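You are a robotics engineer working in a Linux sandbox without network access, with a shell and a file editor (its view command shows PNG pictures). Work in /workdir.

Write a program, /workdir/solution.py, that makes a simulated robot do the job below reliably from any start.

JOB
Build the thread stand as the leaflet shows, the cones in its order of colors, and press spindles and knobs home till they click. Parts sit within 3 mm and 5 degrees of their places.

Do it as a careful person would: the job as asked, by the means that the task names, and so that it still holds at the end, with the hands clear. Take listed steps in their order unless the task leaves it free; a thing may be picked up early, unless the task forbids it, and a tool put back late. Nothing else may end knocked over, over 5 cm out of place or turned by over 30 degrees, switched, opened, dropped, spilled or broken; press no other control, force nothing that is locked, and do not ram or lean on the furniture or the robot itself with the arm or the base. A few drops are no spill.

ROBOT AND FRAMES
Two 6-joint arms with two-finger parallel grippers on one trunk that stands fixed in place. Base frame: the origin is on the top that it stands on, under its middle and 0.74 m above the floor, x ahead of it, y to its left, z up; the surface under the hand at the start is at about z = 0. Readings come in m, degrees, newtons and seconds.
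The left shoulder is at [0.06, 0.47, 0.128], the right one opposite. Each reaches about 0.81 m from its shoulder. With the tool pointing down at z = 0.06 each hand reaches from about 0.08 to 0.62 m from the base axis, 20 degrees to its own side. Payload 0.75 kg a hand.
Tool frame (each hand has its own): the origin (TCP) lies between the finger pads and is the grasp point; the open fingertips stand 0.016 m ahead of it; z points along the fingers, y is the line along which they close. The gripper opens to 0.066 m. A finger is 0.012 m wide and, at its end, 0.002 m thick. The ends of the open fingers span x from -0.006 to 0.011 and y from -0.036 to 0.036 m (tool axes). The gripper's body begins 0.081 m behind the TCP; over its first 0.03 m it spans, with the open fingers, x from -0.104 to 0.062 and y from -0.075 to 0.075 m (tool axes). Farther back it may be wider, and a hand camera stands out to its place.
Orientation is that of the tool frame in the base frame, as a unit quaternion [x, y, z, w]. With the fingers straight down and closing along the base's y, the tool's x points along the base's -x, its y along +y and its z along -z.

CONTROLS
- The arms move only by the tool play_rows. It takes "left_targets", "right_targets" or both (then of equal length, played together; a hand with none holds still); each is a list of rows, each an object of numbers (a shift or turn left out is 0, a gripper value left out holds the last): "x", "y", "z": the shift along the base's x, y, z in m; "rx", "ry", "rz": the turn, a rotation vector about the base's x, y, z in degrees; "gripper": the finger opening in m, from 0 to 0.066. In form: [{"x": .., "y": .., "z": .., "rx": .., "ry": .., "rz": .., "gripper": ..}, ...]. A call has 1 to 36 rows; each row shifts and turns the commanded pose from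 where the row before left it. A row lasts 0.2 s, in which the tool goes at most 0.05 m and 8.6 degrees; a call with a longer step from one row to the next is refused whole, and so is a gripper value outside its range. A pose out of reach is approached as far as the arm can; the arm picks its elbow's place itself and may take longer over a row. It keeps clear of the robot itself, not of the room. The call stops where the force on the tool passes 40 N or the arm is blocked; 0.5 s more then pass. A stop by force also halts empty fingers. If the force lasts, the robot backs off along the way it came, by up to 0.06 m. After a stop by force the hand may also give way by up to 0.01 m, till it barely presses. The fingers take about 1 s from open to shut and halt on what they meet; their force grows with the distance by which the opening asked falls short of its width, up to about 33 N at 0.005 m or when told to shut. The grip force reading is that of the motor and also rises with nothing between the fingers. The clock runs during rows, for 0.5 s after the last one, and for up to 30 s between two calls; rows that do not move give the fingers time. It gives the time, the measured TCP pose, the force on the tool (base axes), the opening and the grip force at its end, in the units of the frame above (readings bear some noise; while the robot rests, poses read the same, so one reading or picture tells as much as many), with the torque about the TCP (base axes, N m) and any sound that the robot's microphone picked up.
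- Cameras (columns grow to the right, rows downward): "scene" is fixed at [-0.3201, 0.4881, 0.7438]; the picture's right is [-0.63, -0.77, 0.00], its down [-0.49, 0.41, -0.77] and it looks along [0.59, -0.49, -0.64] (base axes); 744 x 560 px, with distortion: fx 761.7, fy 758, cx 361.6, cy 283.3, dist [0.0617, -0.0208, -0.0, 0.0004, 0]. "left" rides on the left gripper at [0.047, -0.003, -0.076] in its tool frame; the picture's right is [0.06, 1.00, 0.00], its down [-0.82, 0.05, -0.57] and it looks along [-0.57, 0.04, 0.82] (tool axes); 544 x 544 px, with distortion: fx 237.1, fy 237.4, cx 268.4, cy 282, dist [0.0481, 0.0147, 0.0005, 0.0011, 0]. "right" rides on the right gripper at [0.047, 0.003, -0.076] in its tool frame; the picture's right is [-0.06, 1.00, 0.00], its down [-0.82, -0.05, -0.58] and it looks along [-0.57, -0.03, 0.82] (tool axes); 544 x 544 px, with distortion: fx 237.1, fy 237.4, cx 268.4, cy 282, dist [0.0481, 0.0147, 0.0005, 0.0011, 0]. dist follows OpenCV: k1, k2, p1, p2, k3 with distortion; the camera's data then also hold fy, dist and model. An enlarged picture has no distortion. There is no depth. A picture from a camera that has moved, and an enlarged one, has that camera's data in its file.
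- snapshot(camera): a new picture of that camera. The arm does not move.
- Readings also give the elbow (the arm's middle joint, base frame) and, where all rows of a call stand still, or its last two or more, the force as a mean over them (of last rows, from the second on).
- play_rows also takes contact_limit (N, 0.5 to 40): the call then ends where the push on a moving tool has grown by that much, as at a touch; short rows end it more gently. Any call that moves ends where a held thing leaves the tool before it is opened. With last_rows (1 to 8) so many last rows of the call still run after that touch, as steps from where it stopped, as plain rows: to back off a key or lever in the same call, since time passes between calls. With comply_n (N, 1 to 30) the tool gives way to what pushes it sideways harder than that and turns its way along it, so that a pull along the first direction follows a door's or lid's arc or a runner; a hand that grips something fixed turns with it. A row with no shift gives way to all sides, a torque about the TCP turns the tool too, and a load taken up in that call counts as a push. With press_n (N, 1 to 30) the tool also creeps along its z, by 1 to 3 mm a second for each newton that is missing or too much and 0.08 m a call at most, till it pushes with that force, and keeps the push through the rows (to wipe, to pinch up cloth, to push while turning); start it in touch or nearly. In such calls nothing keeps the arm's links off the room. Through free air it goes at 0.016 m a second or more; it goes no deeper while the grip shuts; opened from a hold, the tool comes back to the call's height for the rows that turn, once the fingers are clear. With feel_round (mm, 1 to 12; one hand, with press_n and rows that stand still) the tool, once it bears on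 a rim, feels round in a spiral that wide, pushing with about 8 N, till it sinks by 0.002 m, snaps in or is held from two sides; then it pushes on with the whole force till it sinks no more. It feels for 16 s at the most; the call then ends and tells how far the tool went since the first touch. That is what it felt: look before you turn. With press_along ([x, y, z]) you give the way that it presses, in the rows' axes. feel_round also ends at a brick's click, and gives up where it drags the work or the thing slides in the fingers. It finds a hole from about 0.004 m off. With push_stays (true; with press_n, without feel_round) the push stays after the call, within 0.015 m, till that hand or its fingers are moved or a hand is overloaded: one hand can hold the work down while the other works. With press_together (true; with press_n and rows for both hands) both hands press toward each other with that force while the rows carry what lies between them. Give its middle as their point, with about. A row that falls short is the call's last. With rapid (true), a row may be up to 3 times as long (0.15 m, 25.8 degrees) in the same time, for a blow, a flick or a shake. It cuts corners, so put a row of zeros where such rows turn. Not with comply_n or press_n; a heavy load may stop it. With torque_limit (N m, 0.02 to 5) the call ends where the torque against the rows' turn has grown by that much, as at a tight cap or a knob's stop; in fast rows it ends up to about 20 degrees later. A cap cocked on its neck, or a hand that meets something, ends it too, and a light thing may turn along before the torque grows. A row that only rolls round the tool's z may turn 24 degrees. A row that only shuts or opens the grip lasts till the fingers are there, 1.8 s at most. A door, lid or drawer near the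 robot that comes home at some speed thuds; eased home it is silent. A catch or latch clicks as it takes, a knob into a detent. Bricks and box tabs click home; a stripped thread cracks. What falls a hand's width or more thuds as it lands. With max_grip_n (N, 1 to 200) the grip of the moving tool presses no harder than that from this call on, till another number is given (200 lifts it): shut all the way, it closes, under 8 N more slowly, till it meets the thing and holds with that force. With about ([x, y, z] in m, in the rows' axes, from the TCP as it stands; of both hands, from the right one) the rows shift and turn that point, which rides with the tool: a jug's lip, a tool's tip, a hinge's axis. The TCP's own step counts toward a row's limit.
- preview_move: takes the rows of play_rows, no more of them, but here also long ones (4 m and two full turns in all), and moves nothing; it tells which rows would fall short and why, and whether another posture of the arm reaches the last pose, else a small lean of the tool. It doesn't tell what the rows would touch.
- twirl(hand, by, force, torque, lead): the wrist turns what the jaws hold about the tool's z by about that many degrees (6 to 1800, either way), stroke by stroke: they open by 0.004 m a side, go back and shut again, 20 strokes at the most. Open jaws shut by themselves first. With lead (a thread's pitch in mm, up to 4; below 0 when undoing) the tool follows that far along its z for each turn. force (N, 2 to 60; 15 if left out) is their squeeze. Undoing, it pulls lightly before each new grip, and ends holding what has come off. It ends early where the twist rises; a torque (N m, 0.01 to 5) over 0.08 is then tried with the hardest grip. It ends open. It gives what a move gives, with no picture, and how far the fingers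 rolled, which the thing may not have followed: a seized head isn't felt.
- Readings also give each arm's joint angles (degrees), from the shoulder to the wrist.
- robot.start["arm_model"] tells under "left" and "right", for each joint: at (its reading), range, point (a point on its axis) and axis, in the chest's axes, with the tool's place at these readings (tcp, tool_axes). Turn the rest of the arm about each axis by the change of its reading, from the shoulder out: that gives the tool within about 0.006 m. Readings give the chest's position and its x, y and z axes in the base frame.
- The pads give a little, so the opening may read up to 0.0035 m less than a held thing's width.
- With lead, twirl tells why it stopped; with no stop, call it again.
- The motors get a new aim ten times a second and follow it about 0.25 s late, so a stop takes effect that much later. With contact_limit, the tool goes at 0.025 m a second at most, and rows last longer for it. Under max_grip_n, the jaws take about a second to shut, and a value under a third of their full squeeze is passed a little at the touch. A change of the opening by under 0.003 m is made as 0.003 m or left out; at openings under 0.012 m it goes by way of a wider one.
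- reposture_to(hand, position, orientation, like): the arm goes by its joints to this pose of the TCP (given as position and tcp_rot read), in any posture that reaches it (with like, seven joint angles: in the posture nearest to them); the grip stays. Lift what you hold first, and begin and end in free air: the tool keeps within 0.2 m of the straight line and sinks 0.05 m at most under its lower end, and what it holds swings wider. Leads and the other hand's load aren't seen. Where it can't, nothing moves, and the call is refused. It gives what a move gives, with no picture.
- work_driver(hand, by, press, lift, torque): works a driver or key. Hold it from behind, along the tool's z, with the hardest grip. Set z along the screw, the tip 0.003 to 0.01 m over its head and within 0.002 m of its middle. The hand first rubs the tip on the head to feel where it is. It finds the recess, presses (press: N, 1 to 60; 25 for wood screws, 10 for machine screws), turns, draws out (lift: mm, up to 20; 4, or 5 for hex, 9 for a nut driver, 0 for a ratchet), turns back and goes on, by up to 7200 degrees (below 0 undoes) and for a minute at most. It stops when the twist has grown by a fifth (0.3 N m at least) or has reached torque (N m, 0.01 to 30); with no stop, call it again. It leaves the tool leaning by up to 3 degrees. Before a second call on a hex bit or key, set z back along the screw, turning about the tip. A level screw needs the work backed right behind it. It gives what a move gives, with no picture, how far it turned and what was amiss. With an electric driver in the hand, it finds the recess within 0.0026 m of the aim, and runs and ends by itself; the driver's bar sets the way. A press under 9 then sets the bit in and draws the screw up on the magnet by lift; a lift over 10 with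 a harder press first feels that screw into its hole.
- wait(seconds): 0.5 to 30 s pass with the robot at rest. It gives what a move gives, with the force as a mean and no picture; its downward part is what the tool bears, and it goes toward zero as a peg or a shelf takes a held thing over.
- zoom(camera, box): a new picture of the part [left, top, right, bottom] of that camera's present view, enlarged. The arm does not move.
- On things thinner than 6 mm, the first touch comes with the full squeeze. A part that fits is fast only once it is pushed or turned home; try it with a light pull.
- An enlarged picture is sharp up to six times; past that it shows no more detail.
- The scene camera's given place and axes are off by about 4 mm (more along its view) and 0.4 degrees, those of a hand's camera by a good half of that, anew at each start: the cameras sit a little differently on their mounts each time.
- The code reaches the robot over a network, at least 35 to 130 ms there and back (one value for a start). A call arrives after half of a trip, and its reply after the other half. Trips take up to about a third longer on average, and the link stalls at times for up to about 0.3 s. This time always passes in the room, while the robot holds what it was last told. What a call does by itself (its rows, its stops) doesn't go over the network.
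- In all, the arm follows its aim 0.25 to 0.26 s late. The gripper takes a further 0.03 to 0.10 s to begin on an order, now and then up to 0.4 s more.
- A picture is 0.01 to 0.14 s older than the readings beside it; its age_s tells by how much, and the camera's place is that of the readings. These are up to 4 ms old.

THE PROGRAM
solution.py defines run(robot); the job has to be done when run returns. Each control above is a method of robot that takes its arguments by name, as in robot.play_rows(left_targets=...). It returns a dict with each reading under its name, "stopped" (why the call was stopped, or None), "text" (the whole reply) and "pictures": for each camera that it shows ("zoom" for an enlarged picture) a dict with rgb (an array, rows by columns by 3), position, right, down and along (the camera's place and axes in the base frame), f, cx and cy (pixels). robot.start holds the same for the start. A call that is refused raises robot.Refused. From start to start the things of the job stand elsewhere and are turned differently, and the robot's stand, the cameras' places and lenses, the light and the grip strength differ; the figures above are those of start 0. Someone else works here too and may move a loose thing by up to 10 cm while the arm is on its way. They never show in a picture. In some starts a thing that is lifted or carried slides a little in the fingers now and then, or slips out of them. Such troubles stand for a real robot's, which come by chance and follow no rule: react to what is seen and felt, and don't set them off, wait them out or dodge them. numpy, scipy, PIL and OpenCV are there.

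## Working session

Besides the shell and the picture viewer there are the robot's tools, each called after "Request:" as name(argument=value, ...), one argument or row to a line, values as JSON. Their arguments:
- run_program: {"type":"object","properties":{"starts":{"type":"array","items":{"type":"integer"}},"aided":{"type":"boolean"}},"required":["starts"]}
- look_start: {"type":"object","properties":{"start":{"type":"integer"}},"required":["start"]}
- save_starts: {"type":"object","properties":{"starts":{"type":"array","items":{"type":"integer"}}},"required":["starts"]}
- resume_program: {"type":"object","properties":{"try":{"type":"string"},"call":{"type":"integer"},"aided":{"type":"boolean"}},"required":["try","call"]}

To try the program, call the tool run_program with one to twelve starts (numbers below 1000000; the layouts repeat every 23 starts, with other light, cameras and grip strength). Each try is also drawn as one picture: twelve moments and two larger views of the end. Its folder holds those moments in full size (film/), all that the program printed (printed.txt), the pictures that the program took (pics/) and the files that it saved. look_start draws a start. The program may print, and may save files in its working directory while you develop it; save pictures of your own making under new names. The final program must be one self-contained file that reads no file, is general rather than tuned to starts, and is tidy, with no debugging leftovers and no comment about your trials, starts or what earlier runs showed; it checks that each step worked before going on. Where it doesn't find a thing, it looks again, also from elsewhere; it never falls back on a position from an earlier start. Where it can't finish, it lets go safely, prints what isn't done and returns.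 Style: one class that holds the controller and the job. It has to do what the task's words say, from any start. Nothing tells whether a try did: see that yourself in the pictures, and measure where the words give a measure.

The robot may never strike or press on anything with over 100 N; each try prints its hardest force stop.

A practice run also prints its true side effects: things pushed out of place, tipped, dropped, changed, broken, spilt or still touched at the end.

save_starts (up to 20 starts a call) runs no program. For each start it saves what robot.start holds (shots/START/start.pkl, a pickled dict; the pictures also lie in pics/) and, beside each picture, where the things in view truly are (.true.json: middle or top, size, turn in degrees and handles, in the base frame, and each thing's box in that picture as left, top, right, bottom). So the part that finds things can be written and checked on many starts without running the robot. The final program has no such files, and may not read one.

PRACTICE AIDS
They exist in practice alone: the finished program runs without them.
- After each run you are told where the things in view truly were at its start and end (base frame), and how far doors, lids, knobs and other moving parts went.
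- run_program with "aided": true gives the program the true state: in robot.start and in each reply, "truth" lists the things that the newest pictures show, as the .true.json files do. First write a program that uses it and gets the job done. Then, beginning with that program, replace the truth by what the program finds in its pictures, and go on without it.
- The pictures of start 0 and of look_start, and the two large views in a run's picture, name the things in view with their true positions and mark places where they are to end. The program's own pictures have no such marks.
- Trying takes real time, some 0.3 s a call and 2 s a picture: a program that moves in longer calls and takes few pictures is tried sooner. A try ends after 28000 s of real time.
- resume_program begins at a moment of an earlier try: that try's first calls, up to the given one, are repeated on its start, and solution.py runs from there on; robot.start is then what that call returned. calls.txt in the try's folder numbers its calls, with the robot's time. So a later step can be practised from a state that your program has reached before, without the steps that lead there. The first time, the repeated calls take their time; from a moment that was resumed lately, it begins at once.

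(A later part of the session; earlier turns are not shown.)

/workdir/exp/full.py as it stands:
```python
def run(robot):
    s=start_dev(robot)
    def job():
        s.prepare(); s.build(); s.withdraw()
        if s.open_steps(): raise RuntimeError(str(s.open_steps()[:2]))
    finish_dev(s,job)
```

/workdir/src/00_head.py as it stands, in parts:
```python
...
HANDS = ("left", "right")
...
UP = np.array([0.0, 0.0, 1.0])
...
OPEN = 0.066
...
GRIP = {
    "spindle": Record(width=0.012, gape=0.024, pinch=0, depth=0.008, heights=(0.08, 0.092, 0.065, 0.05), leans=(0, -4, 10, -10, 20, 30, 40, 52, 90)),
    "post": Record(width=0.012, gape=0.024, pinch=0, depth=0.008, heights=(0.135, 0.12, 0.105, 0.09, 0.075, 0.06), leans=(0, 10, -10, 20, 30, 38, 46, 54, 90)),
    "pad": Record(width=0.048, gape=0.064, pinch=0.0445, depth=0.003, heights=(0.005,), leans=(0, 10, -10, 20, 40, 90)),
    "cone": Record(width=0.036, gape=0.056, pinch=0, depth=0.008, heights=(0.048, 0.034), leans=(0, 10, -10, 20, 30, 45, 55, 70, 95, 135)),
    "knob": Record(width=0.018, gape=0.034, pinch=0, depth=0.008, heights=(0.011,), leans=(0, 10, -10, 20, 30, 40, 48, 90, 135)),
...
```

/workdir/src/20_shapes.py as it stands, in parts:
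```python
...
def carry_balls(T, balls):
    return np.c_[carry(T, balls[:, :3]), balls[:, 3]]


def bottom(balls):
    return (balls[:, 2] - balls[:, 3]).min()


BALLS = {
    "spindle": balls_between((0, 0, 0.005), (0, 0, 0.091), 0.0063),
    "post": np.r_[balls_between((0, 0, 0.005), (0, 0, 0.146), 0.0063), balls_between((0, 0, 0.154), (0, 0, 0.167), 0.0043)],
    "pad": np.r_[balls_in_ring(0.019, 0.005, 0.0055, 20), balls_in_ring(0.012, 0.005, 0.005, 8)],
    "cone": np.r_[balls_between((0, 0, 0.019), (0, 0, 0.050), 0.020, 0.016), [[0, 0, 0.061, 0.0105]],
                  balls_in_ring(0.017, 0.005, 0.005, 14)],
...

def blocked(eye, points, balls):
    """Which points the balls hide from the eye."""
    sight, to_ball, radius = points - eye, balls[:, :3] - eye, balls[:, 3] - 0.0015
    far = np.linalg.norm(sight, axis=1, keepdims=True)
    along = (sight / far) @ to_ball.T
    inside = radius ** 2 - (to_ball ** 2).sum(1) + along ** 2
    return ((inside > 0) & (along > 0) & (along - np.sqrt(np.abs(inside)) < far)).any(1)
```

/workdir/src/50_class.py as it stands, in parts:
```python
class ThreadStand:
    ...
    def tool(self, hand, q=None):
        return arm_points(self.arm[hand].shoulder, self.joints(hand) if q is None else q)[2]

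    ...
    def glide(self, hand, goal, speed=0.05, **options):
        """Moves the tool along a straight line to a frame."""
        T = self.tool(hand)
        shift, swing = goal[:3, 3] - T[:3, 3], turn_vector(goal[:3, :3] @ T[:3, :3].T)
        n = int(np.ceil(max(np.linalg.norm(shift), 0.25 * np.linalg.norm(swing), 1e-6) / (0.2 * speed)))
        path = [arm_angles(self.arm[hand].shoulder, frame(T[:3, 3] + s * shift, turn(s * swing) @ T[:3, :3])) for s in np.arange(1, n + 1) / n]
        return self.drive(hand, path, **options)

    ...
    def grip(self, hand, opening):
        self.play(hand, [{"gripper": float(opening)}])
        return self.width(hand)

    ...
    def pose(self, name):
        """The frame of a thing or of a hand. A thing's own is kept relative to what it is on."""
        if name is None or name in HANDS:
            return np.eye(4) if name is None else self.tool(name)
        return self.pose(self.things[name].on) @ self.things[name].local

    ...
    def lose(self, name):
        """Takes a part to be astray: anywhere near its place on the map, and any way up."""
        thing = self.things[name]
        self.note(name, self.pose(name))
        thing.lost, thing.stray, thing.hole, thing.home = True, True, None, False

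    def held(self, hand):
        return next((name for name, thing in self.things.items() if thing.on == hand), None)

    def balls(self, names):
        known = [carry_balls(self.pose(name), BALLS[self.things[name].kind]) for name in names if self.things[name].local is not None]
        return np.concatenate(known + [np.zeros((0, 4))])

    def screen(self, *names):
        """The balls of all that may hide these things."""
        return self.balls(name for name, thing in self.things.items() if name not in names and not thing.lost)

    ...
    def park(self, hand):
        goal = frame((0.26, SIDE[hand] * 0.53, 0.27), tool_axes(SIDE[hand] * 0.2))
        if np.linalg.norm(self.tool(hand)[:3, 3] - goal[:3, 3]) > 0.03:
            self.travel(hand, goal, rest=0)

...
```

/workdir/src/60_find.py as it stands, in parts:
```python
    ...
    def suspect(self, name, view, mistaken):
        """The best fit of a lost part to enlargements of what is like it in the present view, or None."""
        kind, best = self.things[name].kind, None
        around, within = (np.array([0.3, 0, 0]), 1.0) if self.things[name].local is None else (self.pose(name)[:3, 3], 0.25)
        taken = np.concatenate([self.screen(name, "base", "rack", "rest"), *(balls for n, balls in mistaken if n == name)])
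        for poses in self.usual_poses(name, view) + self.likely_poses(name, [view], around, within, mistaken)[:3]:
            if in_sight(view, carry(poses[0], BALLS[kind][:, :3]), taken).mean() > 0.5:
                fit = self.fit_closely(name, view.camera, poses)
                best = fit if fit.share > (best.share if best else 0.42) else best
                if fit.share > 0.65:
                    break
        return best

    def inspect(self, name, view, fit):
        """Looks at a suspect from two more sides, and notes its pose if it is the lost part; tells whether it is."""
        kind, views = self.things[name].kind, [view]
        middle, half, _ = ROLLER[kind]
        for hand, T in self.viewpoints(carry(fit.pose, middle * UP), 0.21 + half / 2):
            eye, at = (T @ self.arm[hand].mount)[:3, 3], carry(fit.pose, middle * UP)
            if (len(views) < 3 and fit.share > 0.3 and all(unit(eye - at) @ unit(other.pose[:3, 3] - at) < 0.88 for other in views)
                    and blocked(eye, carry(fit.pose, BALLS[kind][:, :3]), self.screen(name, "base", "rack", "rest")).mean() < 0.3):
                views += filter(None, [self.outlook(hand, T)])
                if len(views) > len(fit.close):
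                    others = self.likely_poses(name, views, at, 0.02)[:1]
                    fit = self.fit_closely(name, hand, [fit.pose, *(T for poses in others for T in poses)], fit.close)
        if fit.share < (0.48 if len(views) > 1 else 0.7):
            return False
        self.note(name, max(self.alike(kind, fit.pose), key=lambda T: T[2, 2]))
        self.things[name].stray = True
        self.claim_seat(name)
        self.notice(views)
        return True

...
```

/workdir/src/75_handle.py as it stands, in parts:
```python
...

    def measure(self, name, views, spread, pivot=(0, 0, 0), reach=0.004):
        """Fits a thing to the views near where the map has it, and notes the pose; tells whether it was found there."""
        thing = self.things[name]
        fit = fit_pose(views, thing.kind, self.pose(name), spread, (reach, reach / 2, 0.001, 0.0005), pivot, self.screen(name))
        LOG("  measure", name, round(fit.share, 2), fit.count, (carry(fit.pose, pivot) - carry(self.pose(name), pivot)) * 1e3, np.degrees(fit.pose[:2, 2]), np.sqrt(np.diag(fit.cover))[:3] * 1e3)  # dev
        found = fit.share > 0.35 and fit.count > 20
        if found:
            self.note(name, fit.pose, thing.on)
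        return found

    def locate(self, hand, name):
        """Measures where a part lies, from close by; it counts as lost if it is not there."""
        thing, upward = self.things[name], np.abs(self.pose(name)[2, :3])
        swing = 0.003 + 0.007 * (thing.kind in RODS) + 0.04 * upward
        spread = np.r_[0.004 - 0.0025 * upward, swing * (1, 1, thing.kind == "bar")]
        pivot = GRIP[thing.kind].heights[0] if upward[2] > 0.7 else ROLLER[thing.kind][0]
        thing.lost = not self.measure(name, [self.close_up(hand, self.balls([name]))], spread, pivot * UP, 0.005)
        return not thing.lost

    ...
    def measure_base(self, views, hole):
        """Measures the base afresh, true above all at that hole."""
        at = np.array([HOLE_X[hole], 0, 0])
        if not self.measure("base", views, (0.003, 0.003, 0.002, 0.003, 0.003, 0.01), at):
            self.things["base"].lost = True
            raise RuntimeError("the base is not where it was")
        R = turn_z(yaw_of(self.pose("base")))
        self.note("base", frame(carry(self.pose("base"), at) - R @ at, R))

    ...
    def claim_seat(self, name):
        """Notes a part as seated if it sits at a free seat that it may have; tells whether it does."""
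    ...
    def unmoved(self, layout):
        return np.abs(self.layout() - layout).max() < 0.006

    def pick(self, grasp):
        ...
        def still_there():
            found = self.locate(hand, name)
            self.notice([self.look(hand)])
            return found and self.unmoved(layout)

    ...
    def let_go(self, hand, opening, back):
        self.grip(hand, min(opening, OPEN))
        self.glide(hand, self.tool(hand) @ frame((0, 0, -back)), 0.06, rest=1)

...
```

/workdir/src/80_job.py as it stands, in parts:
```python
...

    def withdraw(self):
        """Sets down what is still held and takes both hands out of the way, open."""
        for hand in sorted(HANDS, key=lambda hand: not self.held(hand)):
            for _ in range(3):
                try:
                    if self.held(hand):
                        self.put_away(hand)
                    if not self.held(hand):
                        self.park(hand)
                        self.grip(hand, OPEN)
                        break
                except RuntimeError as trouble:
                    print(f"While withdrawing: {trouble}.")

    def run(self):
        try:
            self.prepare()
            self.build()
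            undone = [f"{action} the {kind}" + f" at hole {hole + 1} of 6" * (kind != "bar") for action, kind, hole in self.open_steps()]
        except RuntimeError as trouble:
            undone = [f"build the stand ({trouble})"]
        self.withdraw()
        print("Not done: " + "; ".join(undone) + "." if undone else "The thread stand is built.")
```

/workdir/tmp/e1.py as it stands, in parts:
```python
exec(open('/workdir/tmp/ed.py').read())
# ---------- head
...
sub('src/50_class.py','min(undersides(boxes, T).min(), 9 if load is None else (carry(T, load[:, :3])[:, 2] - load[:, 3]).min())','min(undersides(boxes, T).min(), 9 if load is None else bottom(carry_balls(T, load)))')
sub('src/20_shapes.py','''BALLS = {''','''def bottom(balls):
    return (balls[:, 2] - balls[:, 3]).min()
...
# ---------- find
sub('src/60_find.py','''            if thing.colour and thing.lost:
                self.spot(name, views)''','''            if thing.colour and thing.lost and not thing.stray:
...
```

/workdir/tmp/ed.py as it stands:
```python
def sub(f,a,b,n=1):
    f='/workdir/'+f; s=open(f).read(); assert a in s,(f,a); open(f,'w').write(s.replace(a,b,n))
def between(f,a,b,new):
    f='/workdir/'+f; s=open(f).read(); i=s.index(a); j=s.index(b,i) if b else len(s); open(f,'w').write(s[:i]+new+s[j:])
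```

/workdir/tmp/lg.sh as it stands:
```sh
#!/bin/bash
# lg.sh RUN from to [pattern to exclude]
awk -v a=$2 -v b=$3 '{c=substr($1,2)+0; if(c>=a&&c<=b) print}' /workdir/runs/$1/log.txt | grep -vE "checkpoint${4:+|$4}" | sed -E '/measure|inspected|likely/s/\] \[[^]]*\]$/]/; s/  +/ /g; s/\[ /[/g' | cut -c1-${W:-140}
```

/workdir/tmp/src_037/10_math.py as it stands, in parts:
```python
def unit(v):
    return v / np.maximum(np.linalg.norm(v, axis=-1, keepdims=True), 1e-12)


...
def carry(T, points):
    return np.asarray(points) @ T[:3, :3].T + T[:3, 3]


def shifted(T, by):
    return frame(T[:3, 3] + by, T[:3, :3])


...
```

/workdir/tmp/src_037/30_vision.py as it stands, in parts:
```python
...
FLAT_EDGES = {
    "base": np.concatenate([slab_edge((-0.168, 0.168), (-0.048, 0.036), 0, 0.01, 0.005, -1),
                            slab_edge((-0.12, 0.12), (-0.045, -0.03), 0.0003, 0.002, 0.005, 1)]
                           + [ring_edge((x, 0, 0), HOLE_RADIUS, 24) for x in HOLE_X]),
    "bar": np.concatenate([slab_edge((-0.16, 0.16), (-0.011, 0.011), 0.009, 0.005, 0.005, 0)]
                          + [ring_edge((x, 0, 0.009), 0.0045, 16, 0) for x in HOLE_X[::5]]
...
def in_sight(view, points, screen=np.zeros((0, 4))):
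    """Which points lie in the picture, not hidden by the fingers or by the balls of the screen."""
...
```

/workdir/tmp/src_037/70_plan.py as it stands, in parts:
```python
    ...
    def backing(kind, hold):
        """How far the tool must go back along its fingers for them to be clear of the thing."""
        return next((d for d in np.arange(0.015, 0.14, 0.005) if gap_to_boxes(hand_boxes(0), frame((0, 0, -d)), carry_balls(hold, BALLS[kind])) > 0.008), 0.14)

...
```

View /workdir/tmp/m.png

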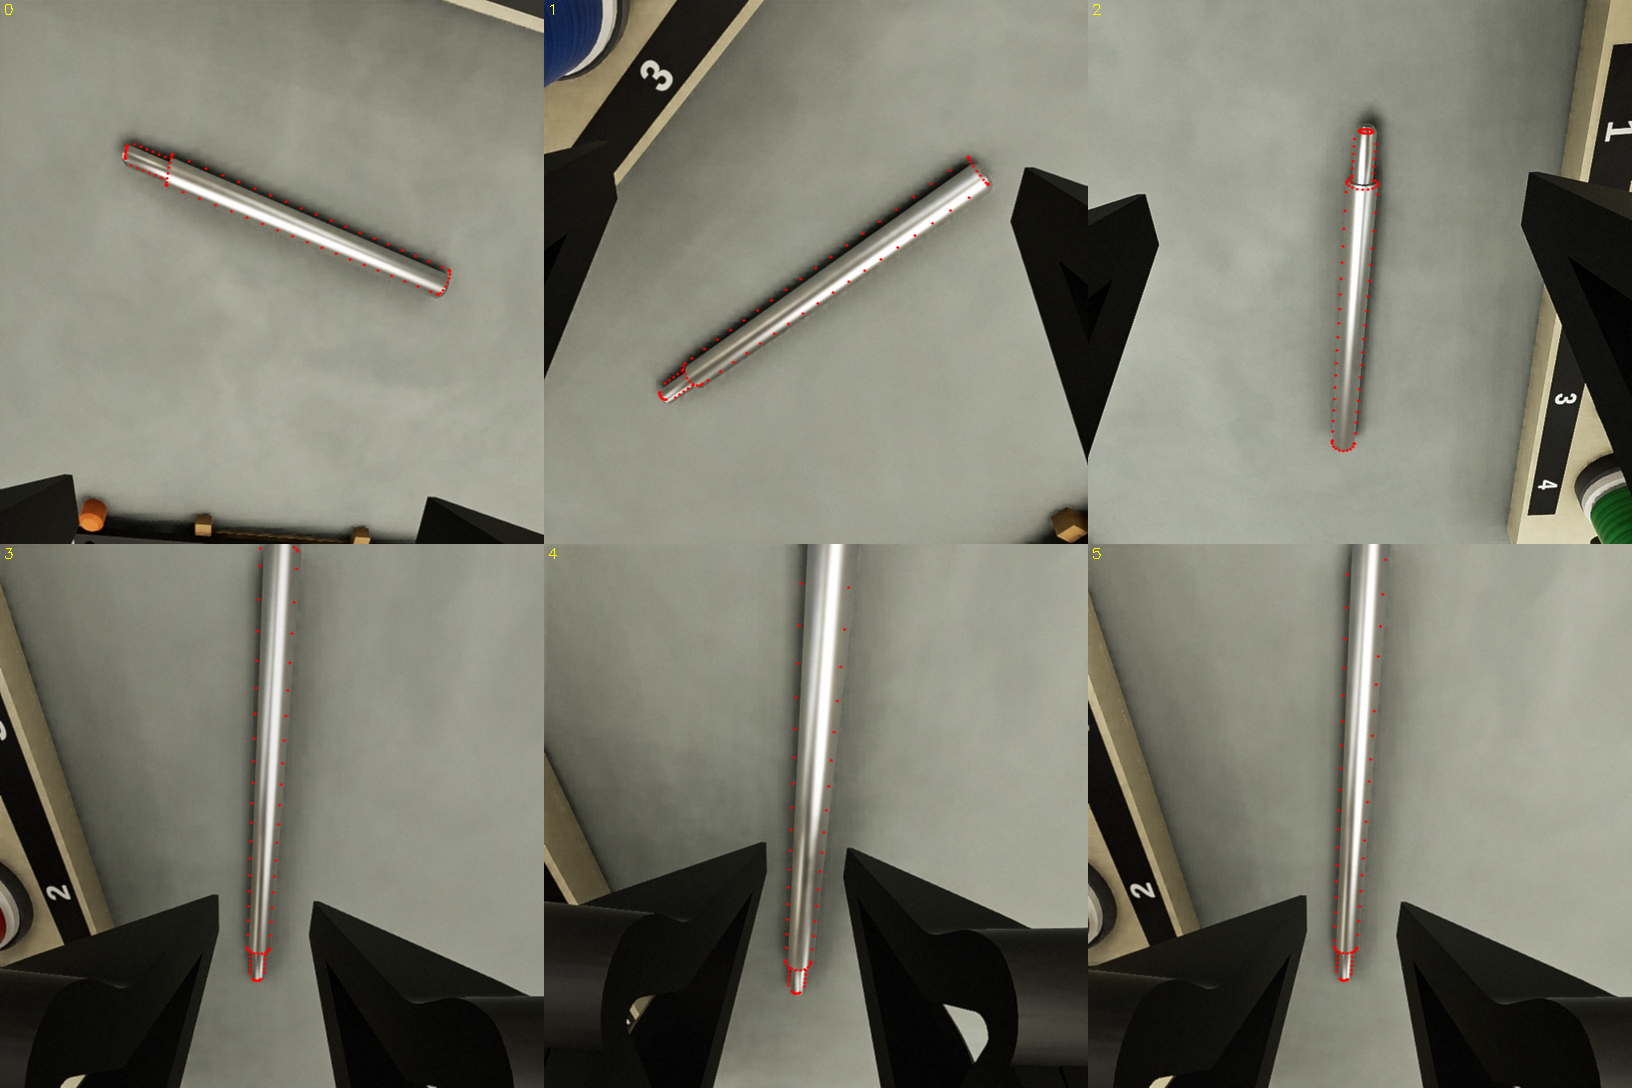

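```bash
cd /workdir && python3 - <<'E'
exec(open('tmp/ed.py').read())
f='src/75_handle.py'
sub(f,'def measure(self, name, views, spread, pivot=(0, 0, 0), reach=0.004):','def measure(self, name, views, spread, pivot=(0, 0, 0), reach=0.004, least=0.35):')
sub(f,'found = fit.share > 0.35 and fit.count > 20','found = fit.share > least and fit.count > 55 * least')
sub(f,'spread, pivot * UP, 0.005)','spread, pivot * UP, 0.005, 0.18 if thing.stray else 0.3)')
sub(f,'''        if not self.measure("base", views, (0.003, 0.003, 0.002, 0.003, 0.003, 0.01), at):
''','''        outline = carry(self.pose("base"), FLAT_EDGES["base"][:, :3])
        shown = sum(in_sight(view, outline, self.screen("base")).sum() for view in views)
        if shown > 30 and not self.measure("base", views, (0.003, 0.003, 0.002, 0.003, 0.003, 0.01), at) and shown > 120:
''')
sub(f,'return found and self.unmoved(layout)','return found and not self.claim_seat(name) and self.unmoved(layout)')
f='src/20_shapes.py'
sub(f,'''min())



def blocked''','''min())


def fronts(eye, balls):
    """The point of each ball that is nearest to the eye."""
    return balls[:, :3] + balls[:, 3:] * unit(eye - balls[:, :3])


def blocked''')
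f='src/60_find.py'
sub(f,'blocked(eye, carry(fit.pose, BALLS[kind][:, :3]), self.screen','blocked(eye, fronts(eye, carry_balls(fit.pose, BALLS[kind])), self.screen')
sub(f,'in_sight(view, carry(poses[0], BALLS[kind][:, :3]), taken)','in_sight(view, fronts(view.pose[:3, 3], carry_balls(poses[0], BALLS[kind])), taken)')
sub(f,'if fit.share < (0.48 if len(views) > 1 else 0.7):','if fit.share < (0.7, 0.5, 0.44)[len(views) - 1]:')
f='src/80_job.py'
between(f,'    def withdraw(self):','    def run(self):','''    def lower_and_release(self, hand):
        """Lowers the held part straight down till it bears on something, and lets go."""
        name = self.held(hand)
        thing = self.things[name]
        back = self.backing(thing.kind, thing.local)
        self.glide(hand, shifted(self.tool(hand), -bottom(self.balls([name])) * UP), 0.02, touching=True, contact_limit=12)
        self.lose(name)
        self.let_go(hand, GRIP[thing.kind].width + 0.012, back)

    def withdraw(self):
        """Sets down what is still held and takes both hands out of the way, open."""
        for hand in sorted(HANDS, key=lambda hand: not self.held(hand)):
            for release in (self.put_away, self.put_away, self.lower_and_release):
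                try:
                    if self.held(hand):
                        release(hand)
                    if not self.held(hand):
                        self.park(hand)
                        self.grip(hand, OPEN)
                        break
                except RuntimeError as trouble:
                    print(f"While withdrawing: {trouble}.")

''')
E
cat >> exp/dev.py <<'E'
E
./build.sh exp/full.py
```

```text
1987 solution.py
```

Request:
run_program(
  starts=[30,31,32,33,34,35,36,37],
)

```text
start 30: the program ran to its end; ended at 1106 s after 704 calls; force stops 0; side effects: none; picture: runs/043_start30/film.png
truly, at the start (base frame, m): thread stand base middle [0.291, 0.007, 0.011], turned -90.0 degrees; felt pad middle [0.362, -0.373, 0.005], turned -107.0 degrees; embroidery cone middle [0.36, 0.234, 0.035], turned 42.0 degrees; felt pad middle [0.237, -0.401, 0.005], turned 87.0 degrees; embroidery cone middle [0.125, -0.076, 0.035], turned -173.0 degrees; felt pad middle [0.154, -0.151, 0.005], turned -91.0 degrees; embroidery cone middle [0.521, -0.311, 0.035], turned 13.0 degrees; felt pad middle [0.302, -0.268, 0.005], turned 96.0 degrees; embroidery cone middle [0.449, -0.211, 0.035], turned 179.0 degrees; thread guide bar middle [0.465, 0.082, 0.017], turned -94.0 degrees; guide post middle [0.193, 0.276, 0.091], turned -123.0 degrees; guide post middle [0.144, 0.2, 0.091], turned -123.0 degrees; spindle middle [0.156, 0.3, 0.053], turned -123.0 degrees; spindle middle [0.131, 0.262, 0.053], turned -123.0 degrees; spindle middle [0.107, 0.224, 0.053], turned -123.0 degrees; spindle middle [0.168, 0.238, 0.053], turned -123.0 degrees
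truly, at the end (base frame, m): thread stand base middle [0.291, 0.007, 0.011], turned -90.0 degrees; felt pad middle [0.297, 0.037, 0.026], turned 143.0 degrees; embroidery cone middle [0.296, 0.1, 0.066], turned 12.0 degrees; felt pad middle [0.298, -0.085, 0.026], turned 130.0 degrees; embroidery cone middle [0.297, 0.038, 0.066], turned -166.0 degrees; felt pad middle [0.297, 0.1, 0.026], turned -65.0 degrees; embroidery cone middle [0.297, -0.024, 0.066], turned 59.0 degrees; felt pad middle [0.297, -0.024, 0.026], turned 174.0 degrees; embroidery cone middle [0.297, -0.087, 0.066], turned -150.0 degrees; thread guide bar middle [0.296, 0.007, 0.161], turned -90.0 degrees; guide post middle [0.296, 0.155, 0.092], turned -116.0 degrees; guide post middle [0.298, -0.141, 0.092], turned -141.0 degrees; spindle middle [0.297, -0.086, 0.054], turned -121.0 degrees; spindle middle [0.297, 0.038, 0.054], turned -134.0 degrees; spindle middle [0.297, -0.024, 0.054], turned -159.0 degrees; spindle middle [0.297, 0.1, 0.054], turned -32.0 degrees
[98 201s] TROUBLE the spindle 3 did not go in
[243 424s] GONE red cone [124.05 -74.51  -0.51]
[514 838s] TROUBLE the post 1 did not go in
[529 854s] TROUBLE the post 1 did not go in
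finished calls 704 cpu 100

start 31: the program ran to its end; ended at 1153 s after 712 calls; force stops 0; side effects: none; picture: runs/043_start31/film.png
truly, at the start (base frame, m): thread stand base middle [0.252, 0.025, 0.011], turned -87.0 degrees; felt pad middle [0.344, -0.27, 0.005], turned -165.0 degrees; embroidery cone middle [0.106, 0.072, 0.035], turned 88.0 degrees; felt pad middle [0.504, -0.338, 0.005], turned 83.0 degrees; embroidery cone middle [0.343, 0.155, 0.035], turned -79.0 degrees; felt pad middle [0.372, 0.027, 0.005], turned -57.0 degrees; embroidery cone middle [0.459, -0.246, 0.035], turned 74.0 degrees; felt pad middle [0.431, -0.419, 0.005], turned 171.0 degrees; embroidery cone middle [0.44, 0.243, 0.035], turned -170.0 degrees; thread guide bar middle [0.47, -0.021, 0.017], turned -88.0 degrees; guide post middle [0.286, 0.301, 0.091], turned -78.0 degrees; spindle middle [0.224, 0.38, 0.053], turned -78.0 degrees; spindle middle [0.233, 0.336, 0.053], turned -78.0 degrees; spindle middle [0.243, 0.292, 0.053], turned -78.0 degrees; spindle middle [0.276, 0.345, 0.053], turned -78.0 degrees; post knob middle [0.221, -0.257, 0.01], turned -53.0 degrees
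truly, at the end (base frame, m): thread stand base middle [0.252, 0.025, 0.011], turned -87.0 degrees; felt pad middle [0.256, 0.055, 0.026], turned 106.0 degrees; embroidery cone middle [0.254, 0.117, 0.066], turned 131.0 degrees; felt pad middle [0.259, -0.007, 0.026], turned 129.0 degrees; embroidery cone middle [0.256, 0.057, 0.066], turned -96.0 degrees; felt pad middle [0.253, 0.117, 0.026], turned -56.0 degrees; embroidery cone middle [0.259, -0.007, 0.066], turned 117.0 degrees; felt pad middle [0.262, -0.068, 0.026], turned -132.0 degrees; embroidery cone middle [0.263, -0.068, 0.066], turned 149.0 degrees; thread guide bar middle [0.258, 0.025, 0.161], turned -87.0 degrees; guide post middle [0.25, 0.173, 0.092], turned -106.0 degrees; guide post middle [0.265, -0.123, 0.092], turned -102.0 degrees; spindle middle [0.262, -0.068, 0.054], turned -124.0 degrees; spindle middle [0.256, 0.056, 0.054], turned 20.0 degrees; spindle middle [0.259, -0.006, 0.054], turned -161.0 degrees; spindle middle [0.253, 0.118, 0.054], turned -75.0 degrees
[188 346s] TROUBLE the spindle 4 did not go in
[294 504s] STOPPED stopped in row 1 (right hand): the held thing left the tool; the comma
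[518 842s] TROUBLE the post 1 did not go in
finished calls 712 cpu 106

start 32: the program ran to its end; ended at 1247 s after 754 calls; force stops 0; side effects: none; picture: runs/043_start32/film.png
truly, at the start (base frame, m): thread stand base middle [0.2, 0.039, 0.011], turned -83.0 degrees; felt pad middle [0.293, -0.358, 0.005], turned 125.0 degrees; embroidery cone middle [0.445, -0.245, 0.035], turned 67.0 degrees; felt pad middle [0.21, -0.324, 0.005], turned 123.0 degrees; embroidery cone middle [0.302, 0.104, 0.035], turned -87.0 degrees; felt pad middle [0.337, -0.189, 0.005], turned -112.0 degrees; embroidery cone middle [0.095, -0.213, 0.035], turned -19.0 degrees; felt pad middle [0.068, -0.316, 0.005], turned 53.0 degrees; embroidery cone middle [0.196, -0.202, 0.035], turned -120.0 degrees; thread guide bar middle [0.387, 0.087, 0.017], turned -81.0 degrees; guide post middle [0.222, 0.367, 0.091], turned -104.0 degrees; guide post middle [0.201, 0.279, 0.091], turned -104.0 degrees; spindle middle [0.18, 0.377, 0.053], turned -104.0 degrees; spindle middle [0.169, 0.334, 0.053], turned -104.0 degrees; spindle middle [0.158, 0.29, 0.053], turned -104.0 degrees; spindle middle [0.212, 0.323, 0.053], turned -104.0 degrees
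truly, at the end (base frame, m): thread stand base middle [0.203, 0.106, 0.011], turned -85.0 degrees; felt pad middle [0.201, 0.2, 0.026], turned 123.0 degrees; embroidery cone middle [0.201, 0.2, 0.066], turned -176.0 degrees; felt pad middle [0.212, 0.076, 0.026], turned 163.0 degrees; embroidery cone middle [0.206, 0.137, 0.066], turned -89.0 degrees; felt pad middle [0.207, 0.137, 0.026], turned 147.0 degrees; embroidery cone middle [0.212, 0.076, 0.066], turned -20.0 degrees; felt pad middle [0.218, 0.014, 0.026], turned 36.0 degrees; embroidery cone middle [0.219, 0.014, 0.066], turned -111.0 degrees; thread guide bar middle [0.111, 0.003, 0.005], turned 123.0 degrees; guide post middle [0.196, 0.254, 0.092], turned -117.0 degrees; guide post middle [0.227, -0.042, 0.092], turned -117.0 degrees; spindle middle [0.212, 0.076, 0.054], turned -164.0 degrees; spindle middle [0.206, 0.137, 0.054], turned -165.0 degrees; spindle middle [0.218, 0.014, 0.054], turned 175.0 degrees; spindle middle [0.201, 0.199, 0.054], turned -97.0 degrees
[255 487s] STOPPED stopped in row 1 (left hand): the held thing left the tool; the comman
[309 567s] STOPPED stopped in row 7 (right hand): the held thing left the tool; the comma
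[323 587s] STOPPED stopped in row 1 (right hand): the held thing left the tool; the comma
[492 838s] TROUBLE the yellow cone did not go in
[561 940s] TROUBLE the post 2 did not go in
[610 1006s] TROUBLE the bar is not on both posts
[616 1010s] TROUBLE the base is not where it was
[622 1014s] TROUBLE the base is not where it was
GAVE UP: [('fit', 'bar', 0), ('fit', 'knob', 0)] calls 754 cpu 146

start 33: the program ran to its end; ended at 1231 s after 758 calls; force stops 0; side effects: none; picture: runs/043_start33/film.png
truly, at the start (base frame, m): thread stand base middle [0.274, 0.0, 0.011], turned -90.0 degrees; felt pad middle [0.086, -0.077, 0.005], turned -178.0 degrees; embroidery cone middle [0.427, -0.223, 0.035], turned -54.0 degrees; felt pad middle [0.346, -0.23, 0.005], turned 27.0 degrees; embroidery cone middle [0.379, 0.067, 0.035], turned 156.0 degrees; felt pad middle [0.383, -0.138, 0.005], turned -80.0 degrees; embroidery cone middle [0.119, -0.001, 0.035], turned 53.0 degrees; felt pad middle [0.345, -0.326, 0.005], turned 108.0 degrees; embroidery cone middle [0.471, 0.257, 0.035], turned -22.0 degrees; thread guide bar middle [0.471, 0.005, 0.017], turned -93.0 degrees; guide post middle [0.201, 0.335, 0.091], turned -59.0 degrees; guide post middle [0.247, 0.258, 0.091], turned -59.0 degrees; spindle middle [0.163, 0.313, 0.053], turned -59.0 degrees; spindle middle [0.186, 0.274, 0.053], turned -59.0 degrees; spindle middle [0.209, 0.235, 0.053], turned -59.0 degrees; spindle middle [0.224, 0.297, 0.053], turned -59.0 degrees
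truly, at the end (base frame, m): thread stand base middle [0.274, 0.0, 0.011], turned -90.0 degrees; felt pad middle [0.28, 0.092, 0.026], turned -159.0 degrees; embroidery cone middle [0.28, 0.094, 0.066], turned 37.0 degrees; felt pad middle [0.28, -0.031, 0.026], turned 42.0 degrees; embroidery cone middle [0.28, 0.031, 0.066], turned 137.0 degrees; felt pad middle [0.281, -0.093, 0.026], turned -40.0 degrees; embroidery cone middle [0.281, -0.03, 0.066], turned 130.0 degrees; felt pad middle [0.281, 0.031, 0.026], turned 25.0 degrees; embroidery cone middle [0.279, -0.093, 0.066], turned -99.0 degrees; thread guide bar middle [0.28, 0.0, 0.161], turned -90.0 degrees; guide post middle [0.28, -0.148, 0.092], turned -39.0 degrees; guide post middle [0.28, 0.148, 0.092], turned -54.0 degrees; spindle middle [0.28, -0.093, 0.054], turned -125.0 degrees; spindle middle [0.28, -0.031, 0.054], turned -155.0 degrees; spindle middle [0.28, 0.031, 0.054], turned -157.0 degrees; spindle middle [0.28, 0.093, 0.054], turned -88.0 degrees
[386 663s] TROUBLE the green cone did not go in
[434 733s] TROUBLE the blue cone did not go in
[547 906s] TROUBLE the post 2 did not go in
[592 965s] TROUBLE the post 1 did not go in
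[636 1027s] TROUBLE the bar did not go in
finished calls 758 cpu 105

start 34: the program ran to its end; ended at 1081 s after 711 calls; force stops 0; side effects: none; picture: runs/043_start34/film.png
truly, at the start (base frame, m): thread stand base middle [0.245, -0.002, 0.011], turned -90.0 degrees; felt pad middle [0.144, -0.122, 0.005], turned -176.0 degrees; embroidery cone middle [0.357, 0.023, 0.035], turned -89.0 degrees; felt pad middle [0.513, -0.348, 0.005], turned 0.0 degrees; embroidery cone middle [0.395, 0.159, 0.035], turned 159.0 degrees; felt pad middle [0.353, -0.124, 0.005], turned 164.0 degrees; embroidery cone middle [0.357, -0.213, 0.035], turned 62.0 degrees; felt pad middle [0.322, -0.331, 0.005], turned 10.0 degrees; embroidery cone middle [0.447, 0.313, 0.035], turned 78.0 degrees; thread guide bar middle [0.484, -0.015, 0.017], turned -91.0 degrees; guide post middle [0.225, 0.391, 0.091], turned -69.0 degrees; guide post middle [0.257, 0.307, 0.091], turned -69.0 degrees; spindle middle [0.184, 0.376, 0.053], turned -69.0 degrees; spindle middle [0.2, 0.333, 0.053], turned -69.0 degrees; spindle middle [0.216, 0.291, 0.053], turned -69.0 degrees; spindle middle [0.241, 0.349, 0.053], turned -69.0 degrees
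truly, at the end (base frame, m): thread stand base middle [0.245, -0.002, 0.011], turned -90.0 degrees; felt pad middle [0.251, 0.091, 0.026], turned 161.0 degrees; embroidery cone middle [0.251, 0.092, 0.066], turned -97.0 degrees; felt pad middle [0.251, 0.028, 0.026], turned -70.0 degrees; embroidery cone middle [0.251, 0.03, 0.066], turned 142.0 degrees; felt pad middle [0.251, -0.096, 0.026], turned -180.0 degrees; embroidery cone middle [0.252, -0.032, 0.066], turned 93.0 degrees; felt pad middle [0.251, -0.033, 0.026], turned 39.0 degrees; embroidery cone middle [0.252, -0.096, 0.066], turned -23.0 degrees; thread guide bar middle [0.251, -0.002, 0.161], turned -90.0 degrees; guide post middle [0.251, 0.146, 0.092], turned -110.0 degrees; guide post middle [0.251, -0.15, 0.092], turned -159.0 degrees; spindle middle [0.251, -0.033, 0.054], turned -146.0 degrees; spindle middle [0.251, 0.029, 0.054], turned -16.0 degrees; spindle middle [0.251, -0.095, 0.054], turned 165.0 degrees; spindle middle [0.251, 0.091, 0.054], turned -38.0 degrees
[130 258s] TROUBLE the spindle 4 did not go in
[273 451s] STOPPED stopped in row 1 (left hand): the held thing left the tool; the comman
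finished calls 711 cpu 80

start 35: the program ran to its end; ended at 1192 s after 734 calls; force stops 0; side effects: none; picture: runs/043_start35/film.png
truly, at the start (base frame, m): thread stand base middle [0.265, -0.003, 0.011], turned -91.0 degrees; felt pad middle [0.376, -0.146, 0.005], turned 152.0 degrees; embroidery cone middle [0.391, -0.049, 0.035], turned -3.0 degrees; felt pad middle [0.443, -0.356, 0.005], turned -109.0 degrees; embroidery cone middle [0.02, 0.134, 0.035], turned 65.0 degrees; felt pad middle [0.324, -0.443, 0.005], turned -127.0 degrees; embroidery cone middle [0.287, -0.238, 0.035], turned -127.0 degrees; felt pad middle [0.243, -0.375, 0.005], turned -83.0 degrees; embroidery cone middle [0.38, 0.243, 0.035], turned -19.0 degrees; thread guide bar middle [0.465, 0.064, 0.017], turned -89.0 degrees; guide post middle [0.304, 0.326, 0.091], turned -92.0 degrees; guide post middle [0.301, 0.236, 0.091], turned -92.0 degrees; spindle middle [0.26, 0.327, 0.053], turned -92.0 degrees; spindle middle [0.259, 0.282, 0.053], turned -92.0 degrees; spindle middle [0.257, 0.238, 0.053], turned -92.0 degrees; spindle middle [0.303, 0.281, 0.053], turned -92.0 degrees
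truly, at the end (base frame, m): thread stand base middle [0.265, -0.003, 0.011], turned -91.0 degrees; felt pad middle [0.271, 0.028, 0.026], turned 51.0 degrees; embroidery cone middle [0.272, 0.09, 0.066], turned 4.0 degrees; felt pad middle [0.271, -0.035, 0.026], turned -54.0 degrees; embroidery cone middle [0.272, 0.029, 0.066], turned 25.0 degrees; felt pad middle [0.27, -0.097, 0.026], turned -62.0 degrees; embroidery cone middle [0.271, -0.034, 0.066], turned -81.0 degrees; felt pad middle [0.272, 0.089, 0.026], turned 161.0 degrees; embroidery cone middle [0.269, -0.097, 0.066], turned 24.0 degrees; thread guide bar middle [0.271, -0.003, 0.161], turned -91.0 degrees; guide post middle [0.269, -0.151, 0.092], turned -118.0 degrees; guide post middle [0.272, 0.145, 0.092], turned -99.0 degrees; spindle middle [0.27, -0.096, 0.054], turned -128.0 degrees; spindle middle [0.271, 0.028, 0.054], turned -171.0 degrees; spindle middle [0.271, -0.034, 0.054], turned -162.0 degrees; spindle middle [0.272, 0.09, 0.054], turned -29.0 degrees
[428 694s] TROUBLE the blue cone is not seen at its seat
[580 939s] STOPPED stopped in row 8 (left hand): the held thing left the tool; the comman
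[580 939s] TROUBLE the left hand did not get there (stopped in row 8 (left hand): the held
[604 983s] STOPPED stopped in row 10 (left hand): the held thing left the tool; the comma
[604 983s] TROUBLE the bar is not seen in the fingers
finished calls 734 cpu 110

start 36: the program ran to its end; ended at 1142 s after 688 calls; force stops 0; side effects: none; picture: runs/043_start36/film.png
truly, at the start (base frame, m): thread stand base middle [0.239, 0.01, 0.011], turned -71.0 degrees; felt pad middle [0.184, -0.307, 0.005], turned -99.0 degrees; embroidery cone middle [0.156, -0.213, 0.035], turned -40.0 degrees; felt pad middle [0.416, -0.378, 0.005], turned -169.0 degrees; embroidery cone middle [0.129, 0.246, 0.035], turned 100.0 degrees; felt pad middle [0.276, -0.369, 0.005], turned -13.0 degrees; embroidery cone middle [0.455, -0.206, 0.035], turned -40.0 degrees; felt pad middle [0.313, -0.231, 0.005], turned -161.0 degrees; embroidery cone middle [0.383, 0.178, 0.035], turned 167.0 degrees; thread guide bar middle [0.463, 0.03, 0.017], turned -96.0 degrees; guide post middle [0.292, 0.378, 0.091], turned -73.0 degrees; guide post middle [0.312, 0.29, 0.091], turned -77.0 degrees; spindle middle [0.249, 0.369, 0.053], turned -77.0 degrees; spindle middle [0.259, 0.325, 0.053], turned -77.0 degrees; spindle middle [0.269, 0.281, 0.053], turned -77.0 degrees; spindle middle [0.302, 0.334, 0.053], turned -77.0 degrees
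truly, at the end (base frame, m): thread stand base middle [0.239, 0.01, 0.011], turned -71.0 degrees; felt pad middle [0.276, -0.076, 0.026], turned -90.0 degrees; embroidery cone middle [0.215, 0.101, 0.066], turned 34.0 degrees; felt pad middle [0.235, 0.042, 0.026], turned 144.0 degrees; embroidery cone middle [0.234, 0.041, 0.066], turned 103.0 degrees; felt pad middle [0.215, 0.1, 0.026], turned -124.0 degrees; embroidery cone middle [0.255, -0.017, 0.066], turned 48.0 degrees; felt pad middle [0.255, -0.017, 0.026], turned -136.0 degrees; embroidery cone middle [0.275, -0.075, 0.066], turned 158.0 degrees; thread guide bar middle [0.244, 0.012, 0.161], turned -71.0 degrees; guide post middle [0.197, 0.152, 0.092], turned -120.0 degrees; guide post middle [0.293, -0.128, 0.092], turned -109.0 degrees; spindle middle [0.255, -0.017, 0.054], turned -129.0 degrees; spindle middle [0.235, 0.041, 0.054], turned -158.0 degrees; spindle middle [0.215, 0.1, 0.054], turned -45.0 degrees; post knob middle [0.197, 0.152, 0.175], turned 71.0 degrees
[314 536s] STOPPED stopped in row 1 (right hand): the held thing left the tool; the comma
[386 647s] TROUBLE the green cone did not go in
finished calls 688 cpu 96

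start 37: the program ran to its end; ended at 1127 s after 691 calls; force stops 0; side effects: none; picture: runs/043_start37/film.png
truly, at the start (base frame, m): thread stand base middle [0.233, 0.083, 0.011], turned -91.0 degrees; felt pad middle [0.231, -0.324, 0.005], turned -5.0 degrees; embroidery cone middle [0.106, -0.116, 0.035], turned 159.0 degrees; felt pad middle [0.28, -0.24, 0.005], turned -56.0 degrees; embroidery cone middle [0.376, 0.289, 0.035], turned -169.0 degrees; felt pad middle [0.318, -0.16, 0.005], turned 99.0 degrees; embroidery cone middle [0.442, -0.272, 0.035], turned -68.0 degrees; felt pad middle [0.017, -0.148, 0.005], turned -160.0 degrees; embroidery cone middle [0.351, 0.106, 0.035], turned -174.0 degrees; thread guide bar middle [0.437, 0.038, 0.017], turned -88.0 degrees; guide post middle [0.27, 0.43, 0.091], turned -93.0 degrees; guide post middle [0.265, 0.34, 0.091], turned -93.0 degrees; spindle middle [0.226, 0.433, 0.053], turned -93.0 degrees; spindle middle [0.224, 0.388, 0.053], turned -93.0 degrees; spindle middle [0.221, 0.343, 0.053], turned -93.0 degrees; spindle middle [0.268, 0.385, 0.053], turned -93.0 degrees
truly, at the end (base frame, m): thread stand base middle [0.233, 0.083, 0.011], turned -91.0 degrees; felt pad middle [0.237, -0.01, 0.026], turned 23.0 degrees; embroidery cone middle [0.241, 0.177, 0.066], turned -171.0 degrees; felt pad middle [0.239, 0.051, 0.026], turned -160.0 degrees; embroidery cone middle [0.239, 0.113, 0.066], turned 147.0 degrees; felt pad middle [0.24, 0.113, 0.026], turned 173.0 degrees; embroidery cone middle [0.238, 0.053, 0.066], turned -15.0 degrees; felt pad middle [0.242, 0.175, 0.026], turned -124.0 degrees; embroidery cone middle [0.238, -0.01, 0.066], turned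 167.0 degrees; thread guide bar middle [0.239, 0.083, 0.161], turned -91.0 degrees; guide post middle [0.236, -0.065, 0.092], turned -149.0 degrees; guide post middle [0.242, 0.231, 0.092], turned -113.0 degrees; spindle middle [0.237, -0.01, 0.054], turned -149.0 degrees; spindle middle [0.24, 0.114, 0.054], turned -150.0 degrees; spindle middle [0.239, 0.052, 0.054], turned -155.0 degrees; spindle middle [0.241, 0.176, 0.054], turned -36.0 degrees
[279 489s] STOPPED stopped in row 1 (right hand): the held thing left the tool; the comma
[305 538s] STOPPED stopped in row 4 (left hand): the held thing left the tool; the comman
[356 610s] STOPPED stopped in row 13 (right hand): the held thing left the tool; the comm
finished calls 691 cpu 124
```

```bash
cd /workdir; W=190 tmp/lg.sh 043_start32 585 760 'likely' | head -70
```

```text
[586 972s] measure bar 0.94 189 [1.52 0.4 0.97] [0. -0.04]
[589 974s] measure bar 0.94 184 [-0.01 0.11 0.35] [0.01 -0.14]
[592 977s] at grasp [-0.12 -0.56 0.2 ]
[593 978s] width 21.0 33.5
[595 981s] hold bar 0.95 172 moved [-0.05 0.44 0.12] [0.11 0.18 0. ] w 21.0
[595 981s] mate bar 0 cost 0.0 0
[598 988s] hold bar 0.96 174 moved [-0. -0. 0.06] [0.01 0.04 0. ] w 21.0
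[599 988s] measure base 0.31 34 [0.89 1.21 -0.26] [0. 0.]
[599 988s] measure post 1 0.53 69 [0.87 0.47 0.17] [0.37 0.59]
[606 998s] try [0.1 0.2 1.4 -0.1 0.2 4. ] [0.4 -1.1 -0.3 0.7 -1.1 0.1] [0.7 -1. -6.4 0.9 -1. -6.4]
[609 1003s] lowered [0.65 -1.97 13.22 0.98 -2.04 5.16] F[-0.7 5.3 10.5] w21.0 stop=None
[610 1006s] TROUBLE the bar is not on both posts
[612 1007s] hold bar 0.94 170 moved [-0.16 -0.01 -0.23] [2.43 0.09 0.06] w 21.0
[612 1007s] mate bar 0 cost 0.2 0
[615 1010s] hold bar 0.96 174 moved [-0.01 -0.01 0.03] [0.01 0.01 0. ] w 21.0
[616 1010s] measure base 0.3 38 [0.83 0.24 0.06] [-0. 0.]
[616 1010s] TROUBLE the base is not where it was
[618 1012s] hold bar 0.97 176 moved [0. -0. -0.01] [-0. -0.01 -0. ] w 21.0
[618 1012s] mate bar 0 cost 0.6 0
[621 1014s] hold bar 0.97 175 moved [-0.01 -0.01 0.03] [0.01 0.03 0. ] w 21.0
[622 1014s] measure base 0.28 37 [0.85 0.34 0.02] [-0. 0.]
[622 1014s] TROUBLE the base is not where it was
[624 1018s] hold bar 0.97 175 moved [0. -0. -0.01] [-0. 0.02 -0. ] w 21.0
[624 1018s] mate bar 0 cost 1.0 0
[627 1020s] hold bar 0.97 176 moved [-0. 0. 0.01] [0. -0.04 -0. ] w 21.0
[628 1020s] measure base 0.29 36 [0.91 -0.22 0.22] [-0. 0.]
[628 1020s] TROUBLE the base is not where it was
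[630 1024s] hold bar 0.97 175 moved [0.01 0. -0.02] [-0.01 -0. -0. ] w 21.0
[630 1024s] mate bar 0 cost 1.0 0
[633 1026s] hold bar 0.96 174 moved [-0. 0.01 -0. ] [0. -0.02 -0. ] w 21.0
[634 1026s] measure base 0.31 38 [0.78 0.11 0.09] [-0. 0.]
[634 1026s] TROUBLE the base is not where it was
[636 1030s] hold bar 0.97 175 moved [-0.01 0.01 0.01] [0. -0.04 -0. ] w 21.0
[636 1030s] mate bar 0 cost 1.0 0
[639 1032s] hold bar 0.97 176 moved [0.01 -0. -0.01] [-0. 0.01 -0. ] w 21.0
[640 1032s] measure base 0.32 38 [0.93 0.09 0.12] [-0. 0.]
[640 1032s] TROUBLE the base is not where it was
[642 1036s] hold bar 0.97 176 moved [-0. -0. 0.01] [0. 0.03 0. ] w 21.0
[642 1036s] set down bar [50. 170. 1.] [0. 0. 1.]
[644 1040s] spotted base [201.01 38.33 22.15] 0.79 64
[645 1040s] hold bar 0.91 164 moved [-0.01 0. -0. ] [-0.01 0.09 -0. ] w 21.0
[645 1040s] set down bar [50. 170. 1.] [0. 0. 1.]
[648 1045s] hold bar 0.9 162 moved [-0. -0.01 0.01] [0. 0.04 0. ] w 21.0
[650 1055s] STOPPED stopped in row 8 (left hand): the arm was blocked; the commanded pose 
[651 1060s] STOPPED stopped in row 18 (left hand): the arm was blocked; the commanded pose
[651 1060s] down at [46.68 135.2 49.89]
[654 1063s] measure bar 0.05 11 [-0.8 -0.27 0.04] [-4.67 7.81]
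[657 1067s] inspected bar 1 0.0 [71. 138. 16.5]
[658 1067s] inspected bar 1 0.39 [0.88 132.14 86.26]
[659 1067s] inspected bar 1 0.58 [-9.82 125.48 35.74]
[660 1067s] inspected bar 1 0.53 [46.5 139.79 58.97]
[663 1077s] inspected bar 2 0.45 [-3.7 131.09 167.56]
[666 1083s] inspected bar 3 0.76 [54.88 138.25 22.54]
[666 1083s] pick bar left lean 20 cost 1.4 gape 0.04 [0. 0. 100.]
[668 1090s] measure bar 0.98 198 [0.46 -0.91 -0.41] [-2. -12.96]
[671 1092s] measure bar 0.93 183 [-0.3 -0.51 -0.33] [-1.91 -12.9 ]
[674 1096s] at grasp [0.34 -0.28 0.01]
[675 1097s] width 21.0 33.1
[677 1101s] hold bar 0.88 158 moved [-0.42 0.54 0.18] [0.1 -0.1 -0.03] w 21.0
[677 1101s] mate bar 0 cost 1.8 0
[681 1111s] hold bar 0.88 159 moved [-0.01 -0.03 0.04] [-0. 0.14 -0. ] w 21.0
[682 1111s] measure base 0.0 0 [0. 0. 0.] [0. 0.]
[682 1111s] measure post 1 0.0 0 [0. 0. 0.] [0.37 0.59]
[693 1126s] try [-0.1 -0. 2.3 -0.1 0. 2.3] [0.8 -0.5 0.2 1.1 -0.5 -0.5] [0.6 -2.4 -4.3 -0.1 -2.5 -2.1] [1.1 -1.8 -8. 2.1 -1.7 -4.8]
[696 1130s] lowered [-0.31 0.53 1.19 1.05 0.72 3.42] F[-2.9 5.5 1.2] w21.0 stop=None
[699 1133s] measure bar 0.06 11 [0.12 -0.09 1.34] [-0.02 0.08]
[699 1133s] TROUBLE the bar is not seen at its seat
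[702 1138s] inspected bar 1 0.14 [192.5 110.51 161.82]
[703 1138s] inspected bar 1 0.98 [113.59 7.26 4.91]
[706 1146s] inspected bar 2 0.98 [112.74 6.49 6.14]
```

```bash
cd /workdir && python3 tmp/stat.py 043 | head -18; grep -h " try " runs/043_start3[0-4]/log.txt | grep -E "\[[^]]*\] \[[^]]*\] \[[^]]*\]" | awk '{print}' | sed -E 's/  +/ /g; s/\[ /[/g' | head -0; for r in 30 31 32 33 34 36; do grep -B1 "did not go in" runs/043_start$r/log.txt | grep -v "^--" | sed -E 's/  +/ /g; s/\[ /[/g' | paste - - | sed -E 's/\[[0-9]+ [0-9]+s\] TROUBLE//'; done
```

```text
spindle 32 tries ['2@20', '2@0', '2@10'] short []
   contact err pct50,90,max [1.  1.7 2.2]
   hold shares [47. 49. 50. 51. 52. 53. 54. 55. 55. 55.]  seat shares [66. 67. 70. 70. 70. 71.] z [0.7 0.9 1.2 1.5 1.7]
pad 32 tries [] short [3.3]
   contact err pct50,90,max [0.9 1.5 1.7]
   hold shares [45. 50. 51. 53. 53. 54. 54. 54. 55. 56.]  seat shares [51. 59. 64. 67. 68. 69.] z [-0.6 -0.4 -0.1  0.1  0.2]
cone 33 tries ['2@30', '2@30', '2@0', '2@20'] short []
   contact err pct50,90,max [1.  1.6 1.9]
   hold shares [76. 78. 78. 79. 80. 80. 81. 81. 81. 82.]  seat shares [82. 85. 86. 86. 86. 86.] z [-0.8 -0.1  0.1  0.5  0.6]
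post 16 tries ['3@38', '2@30', '2@0', '2@38', '2@0'] short []
   contact err pct50,90,max [0.9 2.1 2.7]
   hold shares [66. 67. 67. 68. 68. 68. 69. 70. 70. 70.]  seat shares [65. 65. 71. 72. 73. 74.] z [-0.4 -0.3  0.6  1.   1.5]
bar 10 tries ['2@28'] short [5.2, 3.4, 2.6]
   contact err pct50,90,max [1.1 1.2 1.6]
   hold shares [80. 84. 87. 88. 88. 88. 88. 89. 89. 90.]  seat shares [ 6. 17. 86. 92. 92. 93.] z [-1.6 -1.4 -0.7  0.4  1.3]
knob 14 tries [] short []
   contact err pct50,90,max [0.9 1.4 1.5]
   hold shares [68. 68. 68. 71. 72. 73. 73. 74. 74. 74.]  seat shares [66. 70. 74. 75. 75. 76.] z [-0.5 -0.4 -0.1  0.1  0.3]
[97 200s] try [-0.2 -0.4 2.1] [0.4 -0.4 2. ] [1.7 -0.8 0.3]	 the spindle 3 did not go in
[513 836s] try [0.1 -0.8 3.3] [0.1 0. 2.4] [1.1 -2.7 2.5]	 the post 1 did not go in
[528 852s] try [-0.1 0.3 3.1] [1.9 0. 1.8] [1.4 -1.7 0.5]	 the post 1 did not go in
[187 344s] try [0.2 -1. 1.6] [0.3 -1.6 -0.1] [0.3 -1.7 -0.1]	 the spindle 4 did not go in
[517 841s] try [-0. 0.3 2.3] [0.9 0. 2.1] [0.1 -0.6 -1.9] [0.2 0.1 -3.2]	 the post 1 did not go in
[491 836s] try [0.3 0.3 3.1] [-1.1 -0.3 0.7] [-0.5 -1.2 -0.9] [-0.3 0.9 -2. ]	 the yellow cone did not go in
[560 938s] try [-0. -0.3 1.8] [-1.3 2.3 -0.9] [-0.3 -0.4 -1.5] [-0.3 -1.5 -1.5]	 the post 2 did not go in
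[385 662s] try [0.3 -0.3 2.9] [0.6 -1.3 2.9] [0.1 -0.1 -0.8] [-0.2 -0.6 -2.1]	 the green cone did not go in
[433 731s] try [-0.5 -0.2 1.7] [0.4 1.6 1.7] [-1.4 -0.1 -1.8] [1.1 1.2 -2.5]	 the blue cone did not go in
[546 904s] try [-0.5 2. 0.2] [1.1 -2.5 1.6] [2. -3.4 1.1]	 the post 2 did not go in
[591 964s] try [0.4 -0.9 1.2] [0.8 -1.8 -0.4] [0.7 -1.7 -0.5]	 the post 1 did not go in
[635 1025s] try [-0.1 -0. 1.7 0.3 -0. 1.7] [0.2 0.7 -0.1 0.6 0.7 -0.1] [1. 2.2 -3.1 2.3 2.2 -0.6] [1.3 4. -6.3 2.9 3.9 -0.3]	 the bar did not go in
[129 256s] try [0. -0. 2.9] [0.1 2.2 0.1] [-0. 0.7 -2.7] [0.2 0.1 -3.3]	 the spindle 4 did not go in
[385 645s] try [0.4 -0.2 2.7] [-0.5 0.2 -1.5] [1.8 -1.3 -1.4] [0.7 -1.5 -3.2]	 the green cone did not go in
```

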